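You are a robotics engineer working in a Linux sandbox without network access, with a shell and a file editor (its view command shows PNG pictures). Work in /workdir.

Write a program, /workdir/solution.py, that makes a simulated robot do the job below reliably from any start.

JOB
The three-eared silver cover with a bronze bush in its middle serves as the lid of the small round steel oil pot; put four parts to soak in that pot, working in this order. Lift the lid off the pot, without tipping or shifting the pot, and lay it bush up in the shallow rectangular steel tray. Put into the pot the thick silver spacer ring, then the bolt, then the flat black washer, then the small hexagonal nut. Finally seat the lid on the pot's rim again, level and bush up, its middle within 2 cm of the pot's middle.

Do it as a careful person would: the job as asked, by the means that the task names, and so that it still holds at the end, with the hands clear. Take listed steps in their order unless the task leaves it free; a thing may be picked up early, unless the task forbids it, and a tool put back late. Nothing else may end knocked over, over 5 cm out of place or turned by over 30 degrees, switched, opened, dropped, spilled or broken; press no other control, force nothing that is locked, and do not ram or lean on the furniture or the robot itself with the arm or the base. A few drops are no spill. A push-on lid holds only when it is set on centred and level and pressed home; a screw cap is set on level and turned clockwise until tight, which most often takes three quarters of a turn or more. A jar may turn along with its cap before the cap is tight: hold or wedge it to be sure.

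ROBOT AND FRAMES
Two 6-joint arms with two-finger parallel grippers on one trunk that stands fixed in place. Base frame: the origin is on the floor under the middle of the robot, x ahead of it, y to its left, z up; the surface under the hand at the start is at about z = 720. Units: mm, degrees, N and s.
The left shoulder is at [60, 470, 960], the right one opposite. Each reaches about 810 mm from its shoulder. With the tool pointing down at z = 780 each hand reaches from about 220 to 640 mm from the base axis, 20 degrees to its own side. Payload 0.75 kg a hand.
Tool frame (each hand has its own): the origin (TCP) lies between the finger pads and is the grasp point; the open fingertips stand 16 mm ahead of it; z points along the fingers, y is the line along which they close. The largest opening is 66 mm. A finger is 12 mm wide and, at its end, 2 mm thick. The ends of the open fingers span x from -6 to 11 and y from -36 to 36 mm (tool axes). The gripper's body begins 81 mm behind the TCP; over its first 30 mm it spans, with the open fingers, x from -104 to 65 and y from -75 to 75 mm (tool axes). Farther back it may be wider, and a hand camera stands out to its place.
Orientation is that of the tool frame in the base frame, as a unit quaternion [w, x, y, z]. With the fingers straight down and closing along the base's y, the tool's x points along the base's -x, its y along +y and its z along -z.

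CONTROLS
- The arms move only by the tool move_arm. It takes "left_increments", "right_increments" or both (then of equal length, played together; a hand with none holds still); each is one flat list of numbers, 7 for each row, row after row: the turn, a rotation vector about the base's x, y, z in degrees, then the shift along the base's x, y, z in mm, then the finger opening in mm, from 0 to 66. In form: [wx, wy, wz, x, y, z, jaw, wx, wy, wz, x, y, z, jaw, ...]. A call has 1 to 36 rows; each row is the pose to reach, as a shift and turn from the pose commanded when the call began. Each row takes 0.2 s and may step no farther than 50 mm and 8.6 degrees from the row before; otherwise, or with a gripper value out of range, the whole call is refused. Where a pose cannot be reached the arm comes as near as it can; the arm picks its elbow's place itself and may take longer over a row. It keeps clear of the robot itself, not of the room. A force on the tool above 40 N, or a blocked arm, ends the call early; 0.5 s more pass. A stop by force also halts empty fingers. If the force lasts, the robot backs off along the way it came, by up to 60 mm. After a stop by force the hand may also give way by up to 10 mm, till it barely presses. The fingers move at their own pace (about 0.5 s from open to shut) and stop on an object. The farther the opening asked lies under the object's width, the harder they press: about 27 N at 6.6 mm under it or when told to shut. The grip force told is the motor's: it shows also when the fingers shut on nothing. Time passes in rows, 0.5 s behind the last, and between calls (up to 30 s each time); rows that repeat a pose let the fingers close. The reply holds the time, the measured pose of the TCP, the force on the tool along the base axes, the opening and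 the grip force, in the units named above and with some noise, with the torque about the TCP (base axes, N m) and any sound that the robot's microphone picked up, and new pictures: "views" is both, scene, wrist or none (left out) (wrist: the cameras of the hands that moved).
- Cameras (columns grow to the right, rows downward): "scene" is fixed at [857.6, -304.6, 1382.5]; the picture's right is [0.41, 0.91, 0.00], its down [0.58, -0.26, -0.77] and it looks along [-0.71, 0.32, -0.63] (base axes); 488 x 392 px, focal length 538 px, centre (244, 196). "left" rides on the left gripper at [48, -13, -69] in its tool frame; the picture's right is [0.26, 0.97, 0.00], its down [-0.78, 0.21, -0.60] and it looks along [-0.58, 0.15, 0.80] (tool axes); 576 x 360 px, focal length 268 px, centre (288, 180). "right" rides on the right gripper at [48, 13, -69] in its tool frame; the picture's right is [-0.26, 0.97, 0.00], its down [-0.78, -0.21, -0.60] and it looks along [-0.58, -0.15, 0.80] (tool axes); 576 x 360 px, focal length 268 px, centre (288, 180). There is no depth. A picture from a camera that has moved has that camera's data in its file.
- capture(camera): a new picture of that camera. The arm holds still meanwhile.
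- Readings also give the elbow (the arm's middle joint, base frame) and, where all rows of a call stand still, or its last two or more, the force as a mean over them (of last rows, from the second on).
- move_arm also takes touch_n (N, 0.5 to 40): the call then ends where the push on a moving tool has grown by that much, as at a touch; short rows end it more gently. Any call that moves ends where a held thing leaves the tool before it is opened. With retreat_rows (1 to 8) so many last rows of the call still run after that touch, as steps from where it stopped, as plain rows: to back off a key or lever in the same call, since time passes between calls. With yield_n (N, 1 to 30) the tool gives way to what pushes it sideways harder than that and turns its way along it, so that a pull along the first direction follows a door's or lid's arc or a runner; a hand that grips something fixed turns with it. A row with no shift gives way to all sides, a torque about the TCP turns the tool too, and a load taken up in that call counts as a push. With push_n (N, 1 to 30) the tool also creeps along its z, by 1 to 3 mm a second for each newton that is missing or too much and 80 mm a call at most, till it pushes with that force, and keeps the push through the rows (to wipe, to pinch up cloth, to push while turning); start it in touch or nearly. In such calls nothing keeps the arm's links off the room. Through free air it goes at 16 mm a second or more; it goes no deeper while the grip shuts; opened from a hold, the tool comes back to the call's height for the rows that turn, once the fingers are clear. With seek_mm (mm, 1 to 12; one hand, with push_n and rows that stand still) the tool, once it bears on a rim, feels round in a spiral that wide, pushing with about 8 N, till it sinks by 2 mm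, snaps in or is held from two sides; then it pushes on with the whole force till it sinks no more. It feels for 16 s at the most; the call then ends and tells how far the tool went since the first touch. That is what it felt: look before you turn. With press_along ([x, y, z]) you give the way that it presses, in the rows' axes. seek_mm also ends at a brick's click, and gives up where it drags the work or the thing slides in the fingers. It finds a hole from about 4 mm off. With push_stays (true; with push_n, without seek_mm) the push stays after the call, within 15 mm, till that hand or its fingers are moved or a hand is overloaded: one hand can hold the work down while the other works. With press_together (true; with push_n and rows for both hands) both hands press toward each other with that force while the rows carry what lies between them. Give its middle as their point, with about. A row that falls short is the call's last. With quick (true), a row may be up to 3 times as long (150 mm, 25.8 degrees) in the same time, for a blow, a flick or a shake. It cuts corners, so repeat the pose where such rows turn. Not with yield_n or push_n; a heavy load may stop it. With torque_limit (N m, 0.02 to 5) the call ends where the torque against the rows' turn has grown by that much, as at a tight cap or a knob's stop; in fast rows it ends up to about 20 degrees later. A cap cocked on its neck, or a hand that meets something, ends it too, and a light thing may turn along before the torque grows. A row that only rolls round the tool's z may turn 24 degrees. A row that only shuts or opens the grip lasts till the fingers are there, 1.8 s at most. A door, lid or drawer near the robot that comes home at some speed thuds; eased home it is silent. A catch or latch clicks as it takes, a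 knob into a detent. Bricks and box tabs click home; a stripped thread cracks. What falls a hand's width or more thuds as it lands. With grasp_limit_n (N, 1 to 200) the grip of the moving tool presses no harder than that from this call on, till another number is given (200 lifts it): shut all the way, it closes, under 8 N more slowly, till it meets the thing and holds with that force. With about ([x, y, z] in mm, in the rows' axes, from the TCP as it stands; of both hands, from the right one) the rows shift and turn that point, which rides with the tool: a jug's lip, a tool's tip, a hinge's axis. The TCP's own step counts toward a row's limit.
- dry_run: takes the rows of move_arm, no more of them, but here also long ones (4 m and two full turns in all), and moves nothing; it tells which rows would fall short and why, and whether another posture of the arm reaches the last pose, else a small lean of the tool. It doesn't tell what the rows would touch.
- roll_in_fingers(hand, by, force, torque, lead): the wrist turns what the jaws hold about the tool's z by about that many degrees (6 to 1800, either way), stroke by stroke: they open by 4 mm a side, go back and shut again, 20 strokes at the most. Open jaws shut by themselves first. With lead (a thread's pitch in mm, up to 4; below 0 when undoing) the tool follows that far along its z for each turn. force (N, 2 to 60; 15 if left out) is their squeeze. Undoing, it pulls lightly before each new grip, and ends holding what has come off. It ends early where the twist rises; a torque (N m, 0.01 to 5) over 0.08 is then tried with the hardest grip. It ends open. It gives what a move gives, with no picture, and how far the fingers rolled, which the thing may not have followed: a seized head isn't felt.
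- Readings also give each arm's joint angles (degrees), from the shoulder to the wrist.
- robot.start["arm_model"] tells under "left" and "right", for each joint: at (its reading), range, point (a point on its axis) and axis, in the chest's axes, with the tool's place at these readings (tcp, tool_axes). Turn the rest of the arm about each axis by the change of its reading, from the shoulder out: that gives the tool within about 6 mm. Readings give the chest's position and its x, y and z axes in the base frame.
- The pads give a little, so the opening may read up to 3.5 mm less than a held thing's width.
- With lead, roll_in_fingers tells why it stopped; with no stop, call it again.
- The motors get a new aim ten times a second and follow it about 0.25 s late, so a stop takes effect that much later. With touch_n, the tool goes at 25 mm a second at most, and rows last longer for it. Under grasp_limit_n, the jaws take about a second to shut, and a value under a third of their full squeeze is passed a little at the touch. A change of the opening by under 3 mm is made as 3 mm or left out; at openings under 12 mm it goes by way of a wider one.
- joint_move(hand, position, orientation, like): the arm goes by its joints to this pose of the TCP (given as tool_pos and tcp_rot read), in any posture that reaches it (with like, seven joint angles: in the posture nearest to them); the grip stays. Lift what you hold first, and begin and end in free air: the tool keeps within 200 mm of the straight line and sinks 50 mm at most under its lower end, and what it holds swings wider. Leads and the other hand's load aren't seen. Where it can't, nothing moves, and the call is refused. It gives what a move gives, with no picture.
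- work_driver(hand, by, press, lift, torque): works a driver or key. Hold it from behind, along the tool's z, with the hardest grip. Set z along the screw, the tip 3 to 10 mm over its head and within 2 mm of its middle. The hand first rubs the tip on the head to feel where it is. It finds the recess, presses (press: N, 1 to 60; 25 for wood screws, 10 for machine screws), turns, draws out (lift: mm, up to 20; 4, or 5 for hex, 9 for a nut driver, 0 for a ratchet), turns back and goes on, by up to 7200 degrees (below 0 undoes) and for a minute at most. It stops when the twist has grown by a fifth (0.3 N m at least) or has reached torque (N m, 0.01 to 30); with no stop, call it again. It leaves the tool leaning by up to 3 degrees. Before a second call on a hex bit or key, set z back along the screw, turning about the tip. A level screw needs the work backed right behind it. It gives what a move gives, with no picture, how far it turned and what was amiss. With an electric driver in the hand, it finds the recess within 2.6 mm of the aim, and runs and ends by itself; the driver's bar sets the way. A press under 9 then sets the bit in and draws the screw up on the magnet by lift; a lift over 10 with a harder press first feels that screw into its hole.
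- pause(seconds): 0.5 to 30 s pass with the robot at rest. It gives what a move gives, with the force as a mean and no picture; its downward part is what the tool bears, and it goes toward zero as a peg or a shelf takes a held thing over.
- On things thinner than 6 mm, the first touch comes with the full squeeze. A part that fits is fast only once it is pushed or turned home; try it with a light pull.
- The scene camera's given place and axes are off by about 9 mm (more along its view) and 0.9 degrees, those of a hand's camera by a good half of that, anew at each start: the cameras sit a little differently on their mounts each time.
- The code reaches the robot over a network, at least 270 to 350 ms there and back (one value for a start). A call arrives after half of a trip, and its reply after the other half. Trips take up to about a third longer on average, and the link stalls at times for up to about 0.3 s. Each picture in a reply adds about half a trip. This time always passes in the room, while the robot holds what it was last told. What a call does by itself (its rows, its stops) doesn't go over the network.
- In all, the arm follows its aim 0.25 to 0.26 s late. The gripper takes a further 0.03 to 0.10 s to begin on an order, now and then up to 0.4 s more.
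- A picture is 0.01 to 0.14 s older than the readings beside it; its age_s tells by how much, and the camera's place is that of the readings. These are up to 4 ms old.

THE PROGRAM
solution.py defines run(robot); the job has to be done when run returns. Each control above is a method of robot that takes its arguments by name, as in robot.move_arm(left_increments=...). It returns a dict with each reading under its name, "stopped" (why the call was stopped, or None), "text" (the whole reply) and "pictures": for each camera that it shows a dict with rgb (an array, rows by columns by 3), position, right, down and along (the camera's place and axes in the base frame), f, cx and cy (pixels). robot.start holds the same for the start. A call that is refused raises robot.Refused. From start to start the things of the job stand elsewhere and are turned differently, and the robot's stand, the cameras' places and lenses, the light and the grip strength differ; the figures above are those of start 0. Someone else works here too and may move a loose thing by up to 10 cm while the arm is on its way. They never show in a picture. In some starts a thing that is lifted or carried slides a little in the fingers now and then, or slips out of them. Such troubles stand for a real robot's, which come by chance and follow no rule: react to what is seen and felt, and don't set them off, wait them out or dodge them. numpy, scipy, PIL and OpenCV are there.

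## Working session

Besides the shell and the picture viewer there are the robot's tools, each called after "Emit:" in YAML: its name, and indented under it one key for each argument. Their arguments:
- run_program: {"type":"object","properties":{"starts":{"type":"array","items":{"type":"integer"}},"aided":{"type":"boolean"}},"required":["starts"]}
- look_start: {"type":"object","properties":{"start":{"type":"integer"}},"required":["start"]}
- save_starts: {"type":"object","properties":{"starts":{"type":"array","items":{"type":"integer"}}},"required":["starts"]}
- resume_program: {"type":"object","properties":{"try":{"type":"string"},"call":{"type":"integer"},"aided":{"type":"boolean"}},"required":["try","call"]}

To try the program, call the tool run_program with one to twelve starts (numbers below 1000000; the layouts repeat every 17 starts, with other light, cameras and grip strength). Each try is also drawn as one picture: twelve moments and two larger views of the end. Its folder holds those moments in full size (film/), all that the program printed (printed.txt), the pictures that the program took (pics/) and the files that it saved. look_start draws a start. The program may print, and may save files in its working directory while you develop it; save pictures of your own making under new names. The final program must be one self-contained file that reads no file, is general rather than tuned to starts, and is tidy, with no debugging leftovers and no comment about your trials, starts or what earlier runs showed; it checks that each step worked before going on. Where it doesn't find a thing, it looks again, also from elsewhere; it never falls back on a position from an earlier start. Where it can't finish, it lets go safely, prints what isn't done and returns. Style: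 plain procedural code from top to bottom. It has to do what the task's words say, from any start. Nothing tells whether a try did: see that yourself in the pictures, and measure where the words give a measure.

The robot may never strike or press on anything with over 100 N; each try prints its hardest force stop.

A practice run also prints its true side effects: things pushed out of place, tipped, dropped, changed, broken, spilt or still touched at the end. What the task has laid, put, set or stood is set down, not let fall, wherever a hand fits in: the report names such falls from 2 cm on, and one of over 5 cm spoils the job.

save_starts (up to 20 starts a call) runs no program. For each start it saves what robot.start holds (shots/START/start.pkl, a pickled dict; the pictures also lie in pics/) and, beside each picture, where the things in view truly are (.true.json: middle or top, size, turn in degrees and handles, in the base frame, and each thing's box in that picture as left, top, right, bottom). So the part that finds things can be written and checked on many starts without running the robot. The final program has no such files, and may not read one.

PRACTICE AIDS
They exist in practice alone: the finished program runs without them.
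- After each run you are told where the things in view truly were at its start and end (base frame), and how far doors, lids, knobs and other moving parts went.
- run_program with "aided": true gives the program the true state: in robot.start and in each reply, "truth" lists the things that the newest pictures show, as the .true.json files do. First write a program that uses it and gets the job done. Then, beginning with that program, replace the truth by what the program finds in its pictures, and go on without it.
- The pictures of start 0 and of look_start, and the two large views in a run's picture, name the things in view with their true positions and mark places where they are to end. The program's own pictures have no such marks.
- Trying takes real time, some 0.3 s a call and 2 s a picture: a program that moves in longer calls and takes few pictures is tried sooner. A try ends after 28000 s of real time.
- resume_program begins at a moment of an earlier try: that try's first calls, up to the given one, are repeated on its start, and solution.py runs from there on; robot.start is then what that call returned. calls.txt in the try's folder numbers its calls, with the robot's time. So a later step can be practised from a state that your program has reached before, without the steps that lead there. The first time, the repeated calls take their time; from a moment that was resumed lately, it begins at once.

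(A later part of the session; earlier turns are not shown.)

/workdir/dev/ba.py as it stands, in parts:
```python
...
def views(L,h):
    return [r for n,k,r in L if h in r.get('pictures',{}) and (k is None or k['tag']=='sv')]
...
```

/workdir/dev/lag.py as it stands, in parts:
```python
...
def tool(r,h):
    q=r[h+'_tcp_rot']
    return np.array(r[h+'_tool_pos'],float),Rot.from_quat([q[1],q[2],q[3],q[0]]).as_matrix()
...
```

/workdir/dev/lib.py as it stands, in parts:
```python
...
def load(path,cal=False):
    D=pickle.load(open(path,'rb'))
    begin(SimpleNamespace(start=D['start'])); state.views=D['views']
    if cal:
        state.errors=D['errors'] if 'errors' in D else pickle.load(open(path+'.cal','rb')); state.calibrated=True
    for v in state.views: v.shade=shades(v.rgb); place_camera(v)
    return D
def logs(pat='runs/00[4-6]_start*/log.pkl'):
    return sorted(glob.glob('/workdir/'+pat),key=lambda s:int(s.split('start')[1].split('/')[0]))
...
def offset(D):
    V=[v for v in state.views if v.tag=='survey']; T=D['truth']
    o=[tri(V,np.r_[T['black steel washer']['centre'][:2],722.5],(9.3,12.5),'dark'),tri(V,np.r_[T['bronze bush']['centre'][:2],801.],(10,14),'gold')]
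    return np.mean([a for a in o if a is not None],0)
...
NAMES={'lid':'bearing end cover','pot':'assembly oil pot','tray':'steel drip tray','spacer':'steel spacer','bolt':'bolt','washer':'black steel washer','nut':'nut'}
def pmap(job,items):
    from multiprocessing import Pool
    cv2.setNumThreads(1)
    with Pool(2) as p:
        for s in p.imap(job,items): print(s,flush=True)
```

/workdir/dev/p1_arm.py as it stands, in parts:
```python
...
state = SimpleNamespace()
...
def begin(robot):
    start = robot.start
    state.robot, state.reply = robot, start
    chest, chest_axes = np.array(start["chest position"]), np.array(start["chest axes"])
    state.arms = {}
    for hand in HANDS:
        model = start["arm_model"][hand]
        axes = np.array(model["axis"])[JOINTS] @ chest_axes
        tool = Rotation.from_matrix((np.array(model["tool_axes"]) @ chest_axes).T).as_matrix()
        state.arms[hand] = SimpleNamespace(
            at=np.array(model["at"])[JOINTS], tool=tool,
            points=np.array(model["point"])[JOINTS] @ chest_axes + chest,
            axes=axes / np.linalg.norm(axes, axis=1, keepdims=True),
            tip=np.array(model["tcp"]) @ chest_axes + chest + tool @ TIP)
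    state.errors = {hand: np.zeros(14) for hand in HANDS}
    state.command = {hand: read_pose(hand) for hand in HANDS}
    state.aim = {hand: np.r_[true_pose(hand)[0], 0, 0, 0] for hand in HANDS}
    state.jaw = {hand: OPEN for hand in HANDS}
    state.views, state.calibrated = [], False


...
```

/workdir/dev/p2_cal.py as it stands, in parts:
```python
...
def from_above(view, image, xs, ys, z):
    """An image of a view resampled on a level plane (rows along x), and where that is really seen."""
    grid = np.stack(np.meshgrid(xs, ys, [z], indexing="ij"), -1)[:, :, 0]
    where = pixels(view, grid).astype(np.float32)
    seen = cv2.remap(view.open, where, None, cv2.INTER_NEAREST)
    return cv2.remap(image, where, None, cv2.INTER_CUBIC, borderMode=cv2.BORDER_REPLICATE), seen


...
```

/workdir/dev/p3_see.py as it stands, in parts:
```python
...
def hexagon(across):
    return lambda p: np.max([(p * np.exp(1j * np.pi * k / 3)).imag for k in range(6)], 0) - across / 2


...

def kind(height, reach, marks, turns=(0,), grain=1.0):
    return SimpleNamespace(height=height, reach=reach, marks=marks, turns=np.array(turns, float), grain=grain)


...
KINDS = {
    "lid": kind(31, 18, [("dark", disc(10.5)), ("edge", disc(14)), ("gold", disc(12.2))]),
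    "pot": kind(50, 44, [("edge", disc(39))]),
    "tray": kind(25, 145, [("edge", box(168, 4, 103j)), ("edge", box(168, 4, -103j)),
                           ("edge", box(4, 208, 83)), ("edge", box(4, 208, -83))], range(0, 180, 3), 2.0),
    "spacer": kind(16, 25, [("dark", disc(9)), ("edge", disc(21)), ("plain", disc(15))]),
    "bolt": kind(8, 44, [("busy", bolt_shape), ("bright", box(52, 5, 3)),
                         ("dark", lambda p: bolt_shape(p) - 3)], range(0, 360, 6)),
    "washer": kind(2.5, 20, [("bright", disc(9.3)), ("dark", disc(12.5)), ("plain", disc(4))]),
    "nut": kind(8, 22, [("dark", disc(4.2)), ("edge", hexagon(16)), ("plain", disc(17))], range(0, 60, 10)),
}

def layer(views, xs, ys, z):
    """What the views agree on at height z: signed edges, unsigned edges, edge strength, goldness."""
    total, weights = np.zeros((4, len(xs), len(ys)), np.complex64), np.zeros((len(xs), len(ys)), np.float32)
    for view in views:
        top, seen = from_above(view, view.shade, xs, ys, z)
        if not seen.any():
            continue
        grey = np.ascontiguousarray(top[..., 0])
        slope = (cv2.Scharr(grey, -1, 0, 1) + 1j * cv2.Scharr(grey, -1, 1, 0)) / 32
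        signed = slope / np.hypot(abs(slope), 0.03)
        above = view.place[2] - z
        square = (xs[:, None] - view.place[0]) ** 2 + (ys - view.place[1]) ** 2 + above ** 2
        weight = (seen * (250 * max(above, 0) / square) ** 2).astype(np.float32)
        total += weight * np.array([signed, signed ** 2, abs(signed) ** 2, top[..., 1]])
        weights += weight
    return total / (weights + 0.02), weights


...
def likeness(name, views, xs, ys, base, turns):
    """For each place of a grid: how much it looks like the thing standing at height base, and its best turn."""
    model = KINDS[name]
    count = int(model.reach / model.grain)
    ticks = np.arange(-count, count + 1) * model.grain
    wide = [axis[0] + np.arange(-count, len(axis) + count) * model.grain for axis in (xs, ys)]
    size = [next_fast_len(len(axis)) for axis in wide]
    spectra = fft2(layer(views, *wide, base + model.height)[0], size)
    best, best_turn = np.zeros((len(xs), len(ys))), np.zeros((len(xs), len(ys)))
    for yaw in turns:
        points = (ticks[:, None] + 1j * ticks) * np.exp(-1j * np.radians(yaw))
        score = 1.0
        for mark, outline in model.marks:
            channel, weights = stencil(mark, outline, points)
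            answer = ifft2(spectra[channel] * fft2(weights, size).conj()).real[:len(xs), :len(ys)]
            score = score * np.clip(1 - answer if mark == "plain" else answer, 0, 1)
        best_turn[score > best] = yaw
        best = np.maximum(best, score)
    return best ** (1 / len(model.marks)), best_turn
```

View /workdir/m.png

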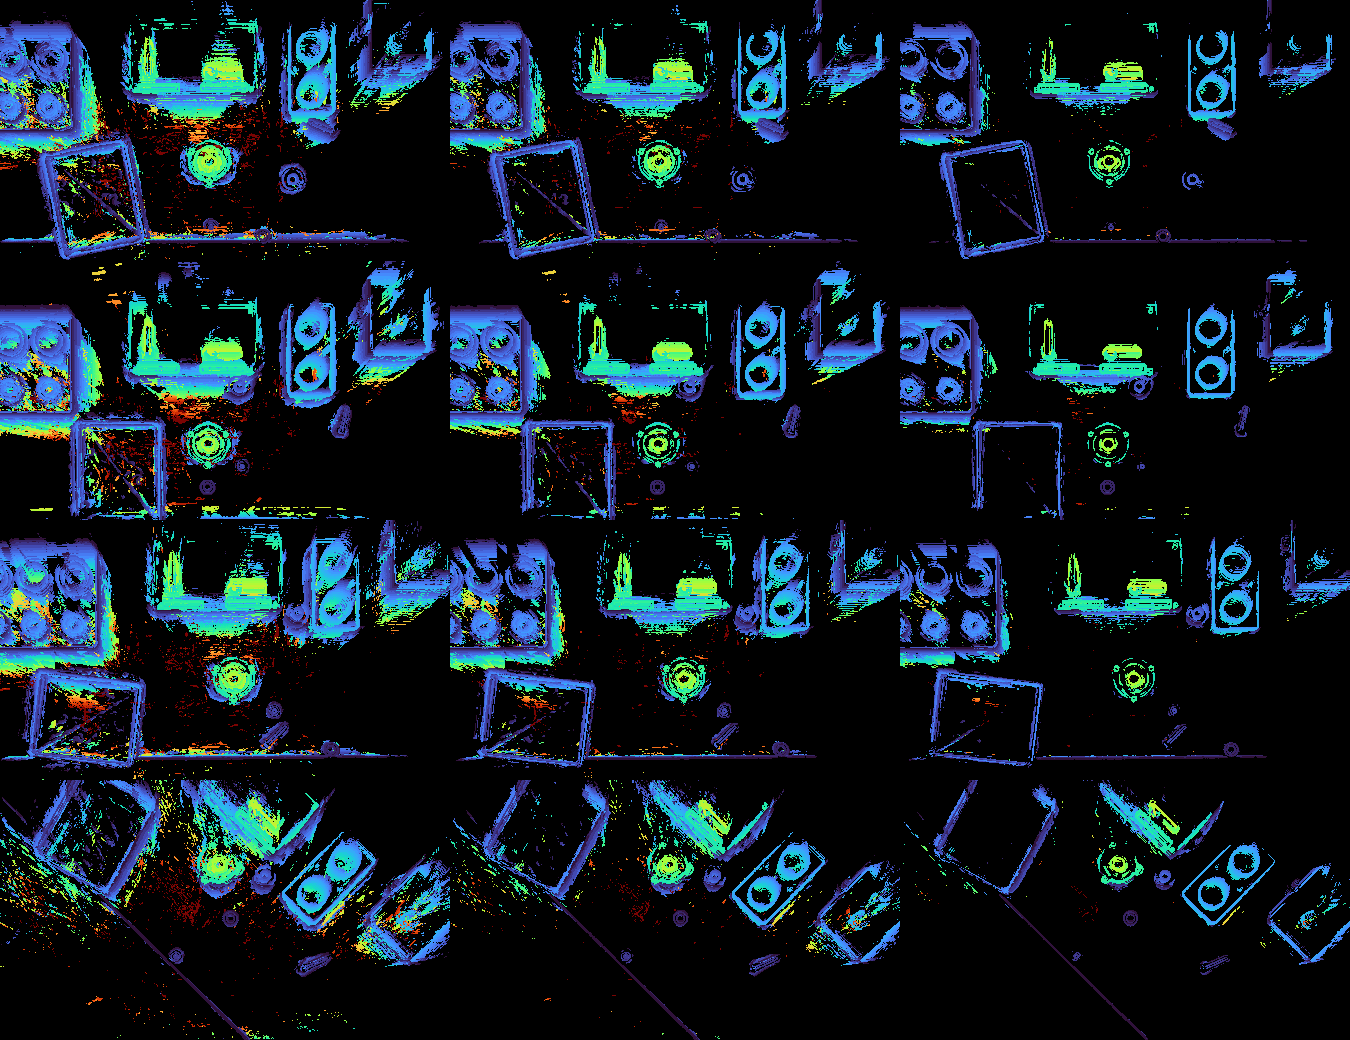

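```bash
cd /workdir && python3 - <<'E'
s=open('/workdir/dev/p3_see.py').read()
s=s.replace('''def kind(height, reach, marks, turns=(0,), grain=1.0):
    return SimpleNamespace(height=height, reach=reach, marks=marks, turns=np.array(turns, float), grain=grain)
''','''def kind(height, reach, enough, marks, turns=(0,), grain=1.0):
    return SimpleNamespace(height=height, reach=reach, enough=enough, marks=marks,
                           turns=np.array(turns, float), grain=grain)
''')
for a,b in (('kind(31, 18,','kind(31, 18, 0.5,'),('kind(50, 44,','kind(50, 44, 0.4,'),('kind(25, 145,','kind(25, 145, 0.43,'),('kind(16, 25,','kind(16, 25, 0.57,'),('kind(8, 44,','kind(8, 44, 0.41,'),('kind(2.5, 20,','kind(2.5, 20, 0.55,'),('kind(8, 22,','kind(8, 22, 0.56,')):
    assert a in s; s=s.replace(a,b)
s=s.replace('''def layer(views''','''def edges(view, xs, ys, z):
    """A view on a level plane: its edges (pointing to the brighter side, at most 1 long), goldness, what is seen."""
    top, seen = from_above(view, view.shade, xs, ys, z)
    grey = np.ascontiguousarray(top[..., 0])
    slope = (cv2.Scharr(grey, -1, 0, 1) + 1j * cv2.Scharr(grey, -1, 1, 0)) / 32
    return seen * slope / np.hypot(abs(slope), 0.03), top[..., 1], seen


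def layer(views''',1)
i=s.index("        top, seen = from_above(view, view.shade, xs, ys, z)\n        if not seen"); j=s.index("        above = view.place")
s=s[:i]+"        signed, gold, seen = edges(view, xs, ys, z)\n"+s[j:]
s=s.replace("abs(signed) ** 2, top[..., 1]])","abs(signed) ** 2, gold])").replace("return total / (weights + 0.02), weights","return total / (weights + 0.02)").replace("base + model.height)[0], size)","base + model.height), size)")
s+='''

def summit(values, ticks):
    """Where evenly spaced values peak, between the ticks."""
    i = int(np.argmax(values))
    if not 0 < i < len(values) - 1:
        return ticks[i]
    before, top, after = values[i - 1:i + 2]
    return ticks[i] + (ticks[1] - ticks[0]) * (after - before) / (4 * top - 2 * before - 2 * after + 1e-12)


def best_match(name, views, near, within, base, turns, allowed=None):
    ticks = np.arange(-within, within + 0.1, KINDS[name].grain)
    xs, ys = near[0] + ticks, near[1] + ticks
    xs = xs[xs > 170]
    score, yaws = likeness(name, views, xs, ys, base, turns)
    if allowed:
        score = score * allowed(xs[:, None] + 1j * ys)
    i, j = np.unravel_index(score.argmax(), score.shape)
    place = np.array([summit(score[:, j], xs), summit(score[i], ys), base])
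    return SimpleNamespace(name=name, place=place, yaw=yaws[i, j], score=score[i, j])


def at_best_height(thing, views, span):
    """The thing with the height at which the views agree best."""
    bases = thing.place[2] + np.arange(-span, span + 0.1, 1.5)
    scores = [best_match(thing.name, views, thing.place, 3 + span // 2, base, [thing.yaw]).score for base in bases]
    return best_match(thing.name, views, thing.place, 3 + span // 2, summit(scores, bases), [thing.yaw])


def find(name, views, near, within, base, allowed=None):
    """The thing, standing at height base within a square round a place, or None."""
    turns = KINDS[name].turns
    thing = best_match(name, views, near, within, base, turns, allowed)
    if len(turns) > 1:
        thing = best_match(name, views, thing.place, 4, base, thing.yaw + turns[1] * np.linspace(-1, 1, 9))
    return thing if thing.score > KINDS[name].enough else None
'''
open('/workdir/dev/p3_see.py','w').write(s)
E
cat > dev/t10.py <<'E'
exec(open('/workdir/dev/lib.py').read())
def job(f):
    D=load(f,True); V=[v for v in state.views if v.tag=='survey']; T=D['truth']; o=offset(D); s=f[23:-8].ljust(2)
    S={}
    for n in ('lid','spacer','washer','nut','bolt'):
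        t=find(n,V,T[NAMES[n]]['centre']+o,15,720+(50 if n=='lid' else 0)); S[n]=at_best_height(t,V,9)
    zs=np.array([t.place[2]-(50 if n=='lid' else 0) for n,t in S.items()]); b=np.median(zs[:3])
    s+=' z%.1f %s'%(b,np.round(zs-b,1))
    for v in state.views[20:]:
        n=[k for k in NAMES if NAMES[k]==v.tag][0]
        if np.hypot(*(v.tcp-S[n].place)[:2])>30: continue
        KINDS[n].enough=0
        t=find(n,[v],S[n].place,25,b+(50 if n=='lid' else 0)); d=t.place-S[n].place
        s+=' |%s%s %.2f %.1f,%.1f'%(v.hand[0].upper(),n[:2],t.score,d[0],d[1])
        per={'bolt':360,'nut':60}.get(n)
        if per: s+=' y%.0f'%((t.yaw-T[NAMES[n]]['yaw']-(30 if n=='nut' else 0)+per/2)%per-per/2)
    return s
pmap(job,logs())
E
time python3 dev/t10.py
```

```text
0  z717.4 [ 0.   0.4 -0.8  0.9  1. ] |Rbo 0.55 0.4,0.5 y-0 |Rwa 0.73 -0.2,0.3 |Rsp 0.76 0.5,0.4 |Rnu 0.75 0.5,1.9 y0 |Rli 0.66 0.4,0.3 |Lnu 0.82 0.1,-0.8 y0 |Lli 0.64 -0.9,-1.3
1  z720.1 [ 0.   0.2 -0.6 -0.5  0.4] |Rbo 0.56 -0.1,1.7 y2 |Rwa 0.69 -0.2,0.5 |Rsp 0.66 0.2,0.4 |Rnu 0.78 0.3,0.2 y2 |Rli 0.60 -0.4,0.8 |Lnu 0.78 -0.0,-0.3 y2 |Lli 0.63 -0.6,-0.1
2  z717.5 [ 0.  -0.3  0.5  0.3  0.3] |Rbo 0.55 0.6,-0.9 y2 |Rwa 0.87 -0.0,-0.0 |Rsp 0.64 0.1,-0.4 |Rnu 0.79 0.4,0.1 y2 |Rli 0.61 -1.6,-1.2 |Lnu 0.72 -0.3,-0.1 y-28 |Lli 0.59 -1.8,-0.0
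3  z717.5 [ 0.   0.5 -0.6 -0.9  2.4] |Rbo 0.59 0.3,-0.3 y-1 |Rwa 0.80 -0.4,-0.7 |Rsp 0.72 -0.2,0.0 |Rnu 0.77 -0.0,-0.4 y-2 |Rli 0.58 -0.9,0.1 |Lnu 0.74 0.1,0.4 y0 |Lli 0.56 -0.6,0.7
4  z717.8 [ 0.   0.2 -0.6 -0.5  0.5] |Rbo 0.57 0.8,-0.0 y0 |Rwa 0.77 -0.6,0.1 |Rsp 0.61 -0.5,0.1 |Rnu 0.81 0.2,0.1 y0 |Rli 0.57 -1.6,0.7 |Lnu 0.47 0.9,0.4 y-28 |Lli 0.59 0.0,0.4
5  z720.7 [ 1.1  0.  -0.4  0.6  1.3] |Rbo 0.53 -2.1,-0.1 y1 |Rwa 0.77 -0.5,0.4 |Rsp 0.66 -0.1,0.3 |Rnu 0.79 0.3,-0.1 y-2 |Rli 0.62 -1.1,0.9 |Lnu 0.71 0.4,-0.7 y-26 |Lli 0.72 -0.6,-0.2
6  z722.7 [ 0.   0.2 -1.2 -1.4  2.7] |Rbo 0.57 0.9,-0.1 y2 |Rwa 0.75 -0.7,-0.1 |Rsp 0.72 0.4,-0.3 |Rnu 0.76 0.1,-0.8 y1 |Rli 0.63 -1.0,-0.1 |Lnu 0.77 -0.1,0.2 y-2 |Lli 0.64 -0.8,0.5
7  z719.2 [-0.2  0.6  0.  -0.2  1.2] |Rbo 0.57 0.8,-0.3 y0 |Rwa 0.80 -0.0,-0.4 |Rsp 0.80 0.5,-0.2 |Rnu 0.79 0.8,-0.1 y1 |Rli 0.71 -0.6,-0.7 |Lnu 0.75 -0.1,-0.0 y4 |Lli 0.63 -1.1,-0.0
8  z719.6 [ 0.   0.1 -0.3  0.   0.3] |Rbo 0.58 0.0,0.8 y2 |Rwa 0.81 -0.3,0.8 |Rsp 0.69 0.1,-0.2 |Rnu 0.71 0.4,0.8 y-1 |Rli 0.65 0.2,0.6 |Lnu 0.76 0.5,0.2 y2 |Lli 0.58 -0.7,0.0
9  z721.0 [-0.6  0.2  0.  -0.8  1. ] |Rbo 0.56 0.3,-0.4 y2 |Rwa 0.76 -0.1,-0.5 |Rsp 0.69 0.4,-0.3 |Rnu 0.83 0.5,-0.2 y1 |Rli 0.70 -0.1,-0.3 |Lnu 0.74 0.1,-0.5 y1
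10 z716.9 [-0.1  0.3  0.  -0.2  0.4] |Rbo 0.55 1.6,0.5 y2 |Rwa 0.76 -0.2,-0.2 |Rsp 0.65 -0.1,0.3 |Rnu 0.63 -0.3,-0.9 y22 |Rli 0.66 0.1,-0.6 |Lnu 0.74 -0.6,0.1 y-28 |Lli 0.60 -1.3,-0.3
11 z720.6 [ 0.7  0.  -0.6  0.2  1. ] |Rbo 0.56 1.0,2.0 y2 |Rwa 0.79 -0.1,-0.3 |Rsp 0.58 0.1,-0.2 |Rnu 0.74 0.4,-0.0 y0 |Rli 0.63 -0.8,0.6 |Lnu 0.71 0.2,-0.6 y-25 |Lli 0.66 1.3,-1.1
12 z720.3 [ 0.   0.2 -0.5  0.1  0.9] |Rbo 0.56 0.8,-1.1 y0 |Rwa 0.72 -1.0,-0.1 |Rsp 0.78 -0.2,-0.4 |Rnu 0.78 0.4,-0.6 y2 |Rli 0.57 -0.8,-0.3 |Lnu 0.64 -0.2,-1.7 y29 |Lli 0.68 -0.4,-0.7
13 z717.7 [ 0.7  0.  -0.1  1.7  1.4] |Rbo 0.58 0.3,0.8 y0 |Rwa 0.76 -0.3,0.2 |Rsp 0.69 -0.0,0.1 |Rnu 0.45 2.4,2.7 y24 |Rli 0.64 0.5,1.9 |Lnu 0.72 0.7,-0.1 y1 |Lli 0.64 -0.7,0.4
14 z719.1 [-0.1  0.7  0.   0.8  1.3] |Rbo 0.57 0.5,-0.6 y0 |Rwa 0.84 -0.2,0.2 |Rsp 0.75 0.1,-0.2 |Rnu 0.78 0.9,0.2 y1 |Lnu 0.75 0.6,-0.7 y1 |Lli 0.65 0.0,-0.3
15 z720.3 [ 0.   0.6 -0.  -0.4  1.4] |Rbo 0.54 2.0,1.0 y0 |Rwa 0.74 -0.0,0.4 |Rsp 0.69 0.6,0.6 |Rnu 0.75 0.7,0.3 y-27 |Rli 0.58 -0.4,0.8 |Lnu 0.70 0.0,-0.6 y0 |Lli 0.58 -1.2,0.7
16 z719.7 [ 0.   0.  -0.9 -0.4 -1.5] |Rbo 0.56 -0.5,-0.7 y-0 |Rwa 0.76 -0.2,-0.4 |Rsp 0.59 0.4,-0.4 |Rnu 0.71 -0.0,0.4 y-0 |Rli 0.67 0.2,0.9 |Lnu 0.66 0.2,-0.1 y30 |Lli 0.82 0.2,0.8
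real	0m12.843s
user	0m23.713s
sys	0m0.251s
```

```bash
cd /workdir && cat > dev/t11.py <<'E'
exec(open('/workdir/dev/lib.py').read())
acc=[];tiles=[]
R={}
for f in logs():
    D=load(f,True); V=[v for v in state.views if v.tag=='survey']; T=D['truth']; o=offset(D)
    t=at_best_height(find('nut',V,T['nut']['centre']+o,15,720),V,9); b=t.place[2]
    H=[v for v in state.views if v.tag=='nut' and v.tool[2,2]<-.97]
    a=np.arange(-15,15,.2); im,_=from_above(H[0],H[0].rgb,t.place[0]+a,t.place[1]+a,b+8)
    tiles.append(cv2.warpAffine(im,cv2.getRotationMatrix2D((75,75),-T['nut']['yaw'],1),(150,150)))
    for h in (8,6,4):
      for af in (15,16,17,18):
       for mk in ('edge','bright'):
        KINDS['x']=kind(h,22,0,[(mk,hexagon(af))],range(0,60,10))
        for key,Ws in (('s',[V]),('h',[[v] for v in H])):
          for W in Ws:
            y=best_match('x',W,t.place,1,b,range(0,60,5)).yaw
            R.setdefault((h,af,mk),{}).setdefault(key,[]).append((y-T['nut']['yaw'])%60-30)
for k,r in R.items(): print(k,[(q,'%.2f %.2f'%((abs(np.array(e))<8).mean(),(abs(np.array(e))>22).mean())) for q,e in r.items()])
cv2.imwrite('m.png',np.vstack([np.hstack(tiles[:8]),np.hstack(tiles[8:16])])[...,::-1])
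E
python3 dev/t11.py
```

```text
(8, 15, 'edge') [('s', '0.94 0.00'), ('h', '0.83 0.10')]
(8, 15, 'bright') [('s', '1.00 0.00'), ('h', '0.97 0.00')]
(8, 16, 'edge') [('s', '0.76 0.24'), ('h', '0.73 0.20')]
(8, 16, 'bright') [('s', '1.00 0.00'), ('h', '0.77 0.17')]
(8, 17, 'edge') [('s', '0.59 0.41'), ('h', '0.37 0.53')]
(8, 17, 'bright') [('s', '0.94 0.06'), ('h', '0.47 0.40')]
(8, 18, 'edge') [('s', '0.29 0.71'), ('h', '0.30 0.57')]
(8, 18, 'bright') [('s', '0.88 0.12'), ('h', '0.13 0.70')]
(6, 15, 'edge') [('s', '0.94 0.00'), ('h', '0.80 0.13')]
(6, 15, 'bright') [('s', '1.00 0.00'), ('h', '1.00 0.00')]
(6, 16, 'edge') [('s', '0.94 0.00'), ('h', '0.80 0.17')]
(6, 16, 'bright') [('s', '1.00 0.00'), ('h', '0.90 0.10')]
(6, 17, 'edge') [('s', '0.76 0.12'), ('h', '0.40 0.57')]
(6, 17, 'bright') [('s', '0.94 0.06'), ('h', '0.60 0.33')]
(6, 18, 'edge') [('s', '0.47 0.41'), ('h', '0.30 0.60')]
(6, 18, 'bright') [('s', '0.82 0.12'), ('h', '0.17 0.63')]
(4, 15, 'edge') [('s', '0.88 0.00'), ('h', '0.60 0.20')]
(4, 15, 'bright') [('s', '0.82 0.12'), ('h', '0.83 0.07')]
(4, 16, 'edge') [('s', '0.88 0.06'), ('h', '0.63 0.23')]
(4, 16, 'bright') [('s', '0.94 0.00'), ('h', '0.73 0.13')]
(4, 17, 'edge') [('s', '0.76 0.12'), ('h', '0.47 0.37')]
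(4, 17, 'bright') [('s', '0.94 0.06'), ('h', '0.53 0.33')]
(4, 18, 'edge') [('s', '0.53 0.41'), ('h', '0.27 0.60')]
(4, 18, 'bright') [('s', '0.88 0.06'), ('h', '0.43 0.40')]
```

View /workdir/m.png

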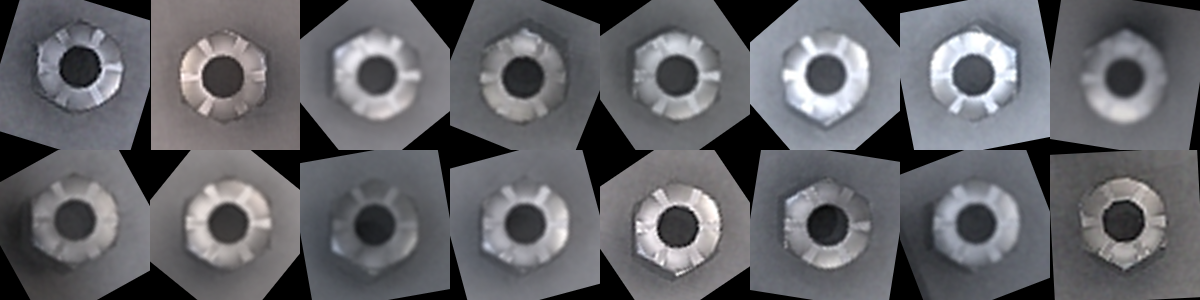

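```bash
cd /workdir
python3 - <<'E'
import pickle,numpy as np
s=pickle.load(open('/workdir/shots/0/start.pkl','rb'))
print(s['arm_model']['left']['range'],s['arm_model']['left']['point']); print(s.keys())
s=open('/workdir/dev/p3_see.py').read()
s=s.replace("np.pi * k / 3)).imag","np.pi * k / 3)).real").replace('("edge", hexagon(16))','("bright", hexagon(15))').replace('"nut": kind(8,','"nut": kind(7,').replace('kind(31, 18, 0.5,','kind(31, 18, 0.45,')
open('/workdir/dev/p3_see.py','w').write(s)
E
python3 dev/t7.py nut | cut -c1-60
```

```text
[[-175.0, 175.0], [-104.0, 70.0], [0.0, 0.0], [2.0, 178.0], [-175.0, 175.0], [-105.0, 126.0], [-175.0, 175.0]] [[60.0, 470.0, -48.1], [60.0, 470.0, 0.0], [60.0, 470.0, 0.0], [175.5, 307.8, 232.1], [291.4, 144.8, 229.7], [349.4, 63.3, 228.5], [348.5, 64.4, 123.8]]
dict_keys(['stopped', 'text', 'time_s', 'left_tool_pos', 'left_tcp_rot', 'left_force', 'left_ft_torque', 'left_gripper_width', 'left_gripper_force', 'left_joint angles', 'left_elbow', 'right_tool_pos', 'right_tcp_rot', 'right_force', 'right_ft_torque', 'right_gripper_width', 'right_gripper_force', 'right_joint angles', 'right_elbow', 'chest position', 'chest axes', 'pictures', 'arm_model'])
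start0 | nut 0.69/0.33 (620,-264) d3,0 y-7 2s
start1 | nut 0.81/0.39 (584,-387) d-0,-0 y0 2s
start2 | nut 0.78/0.33 (419,-279) d-0,0 y-1 2s
start3 | nut 0.81/0.37 (206,392) d-1,0 y-2 2s
start4 | nut 0.81/0.34 (523,395) d-1,-0 y-5 2s
start5 | nut 0.78/0.36 (594,115) d0,-0 y1 2s
start6 | nut 0.80/0.35 (345,407) d1,-0 y1 2s
start7 | nut 0.80/0.31 (191,472) d-0,0 y1 2s
start8 | nut 0.83/0.37 (299,310) d0,0 y-1 2s
start9 | nut 0.80/0.32 (547,-366) d1,0 y1 2s
start10 | nut 0.78/0.42 (254,450) d0,-0 y0 2s
start11 | nut 0.77/0.43 (641,-356) d1,-0 y-5 2s
start12 | nut 0.74/0.33 (592,-467) d1,0 y-6 2s
start13 | nut 0.74/0.34 (535,332) d2,0 y1 2s
start14 | nut 0.71/0.35 (592,-401) d-1,-1 y1 2s
start15 | nut 0.77/0.40 (453,458) d-0,-0 y3 2s
start16 | nut 0.79/0.36 (586,334) d0,-1 y7 2s
```

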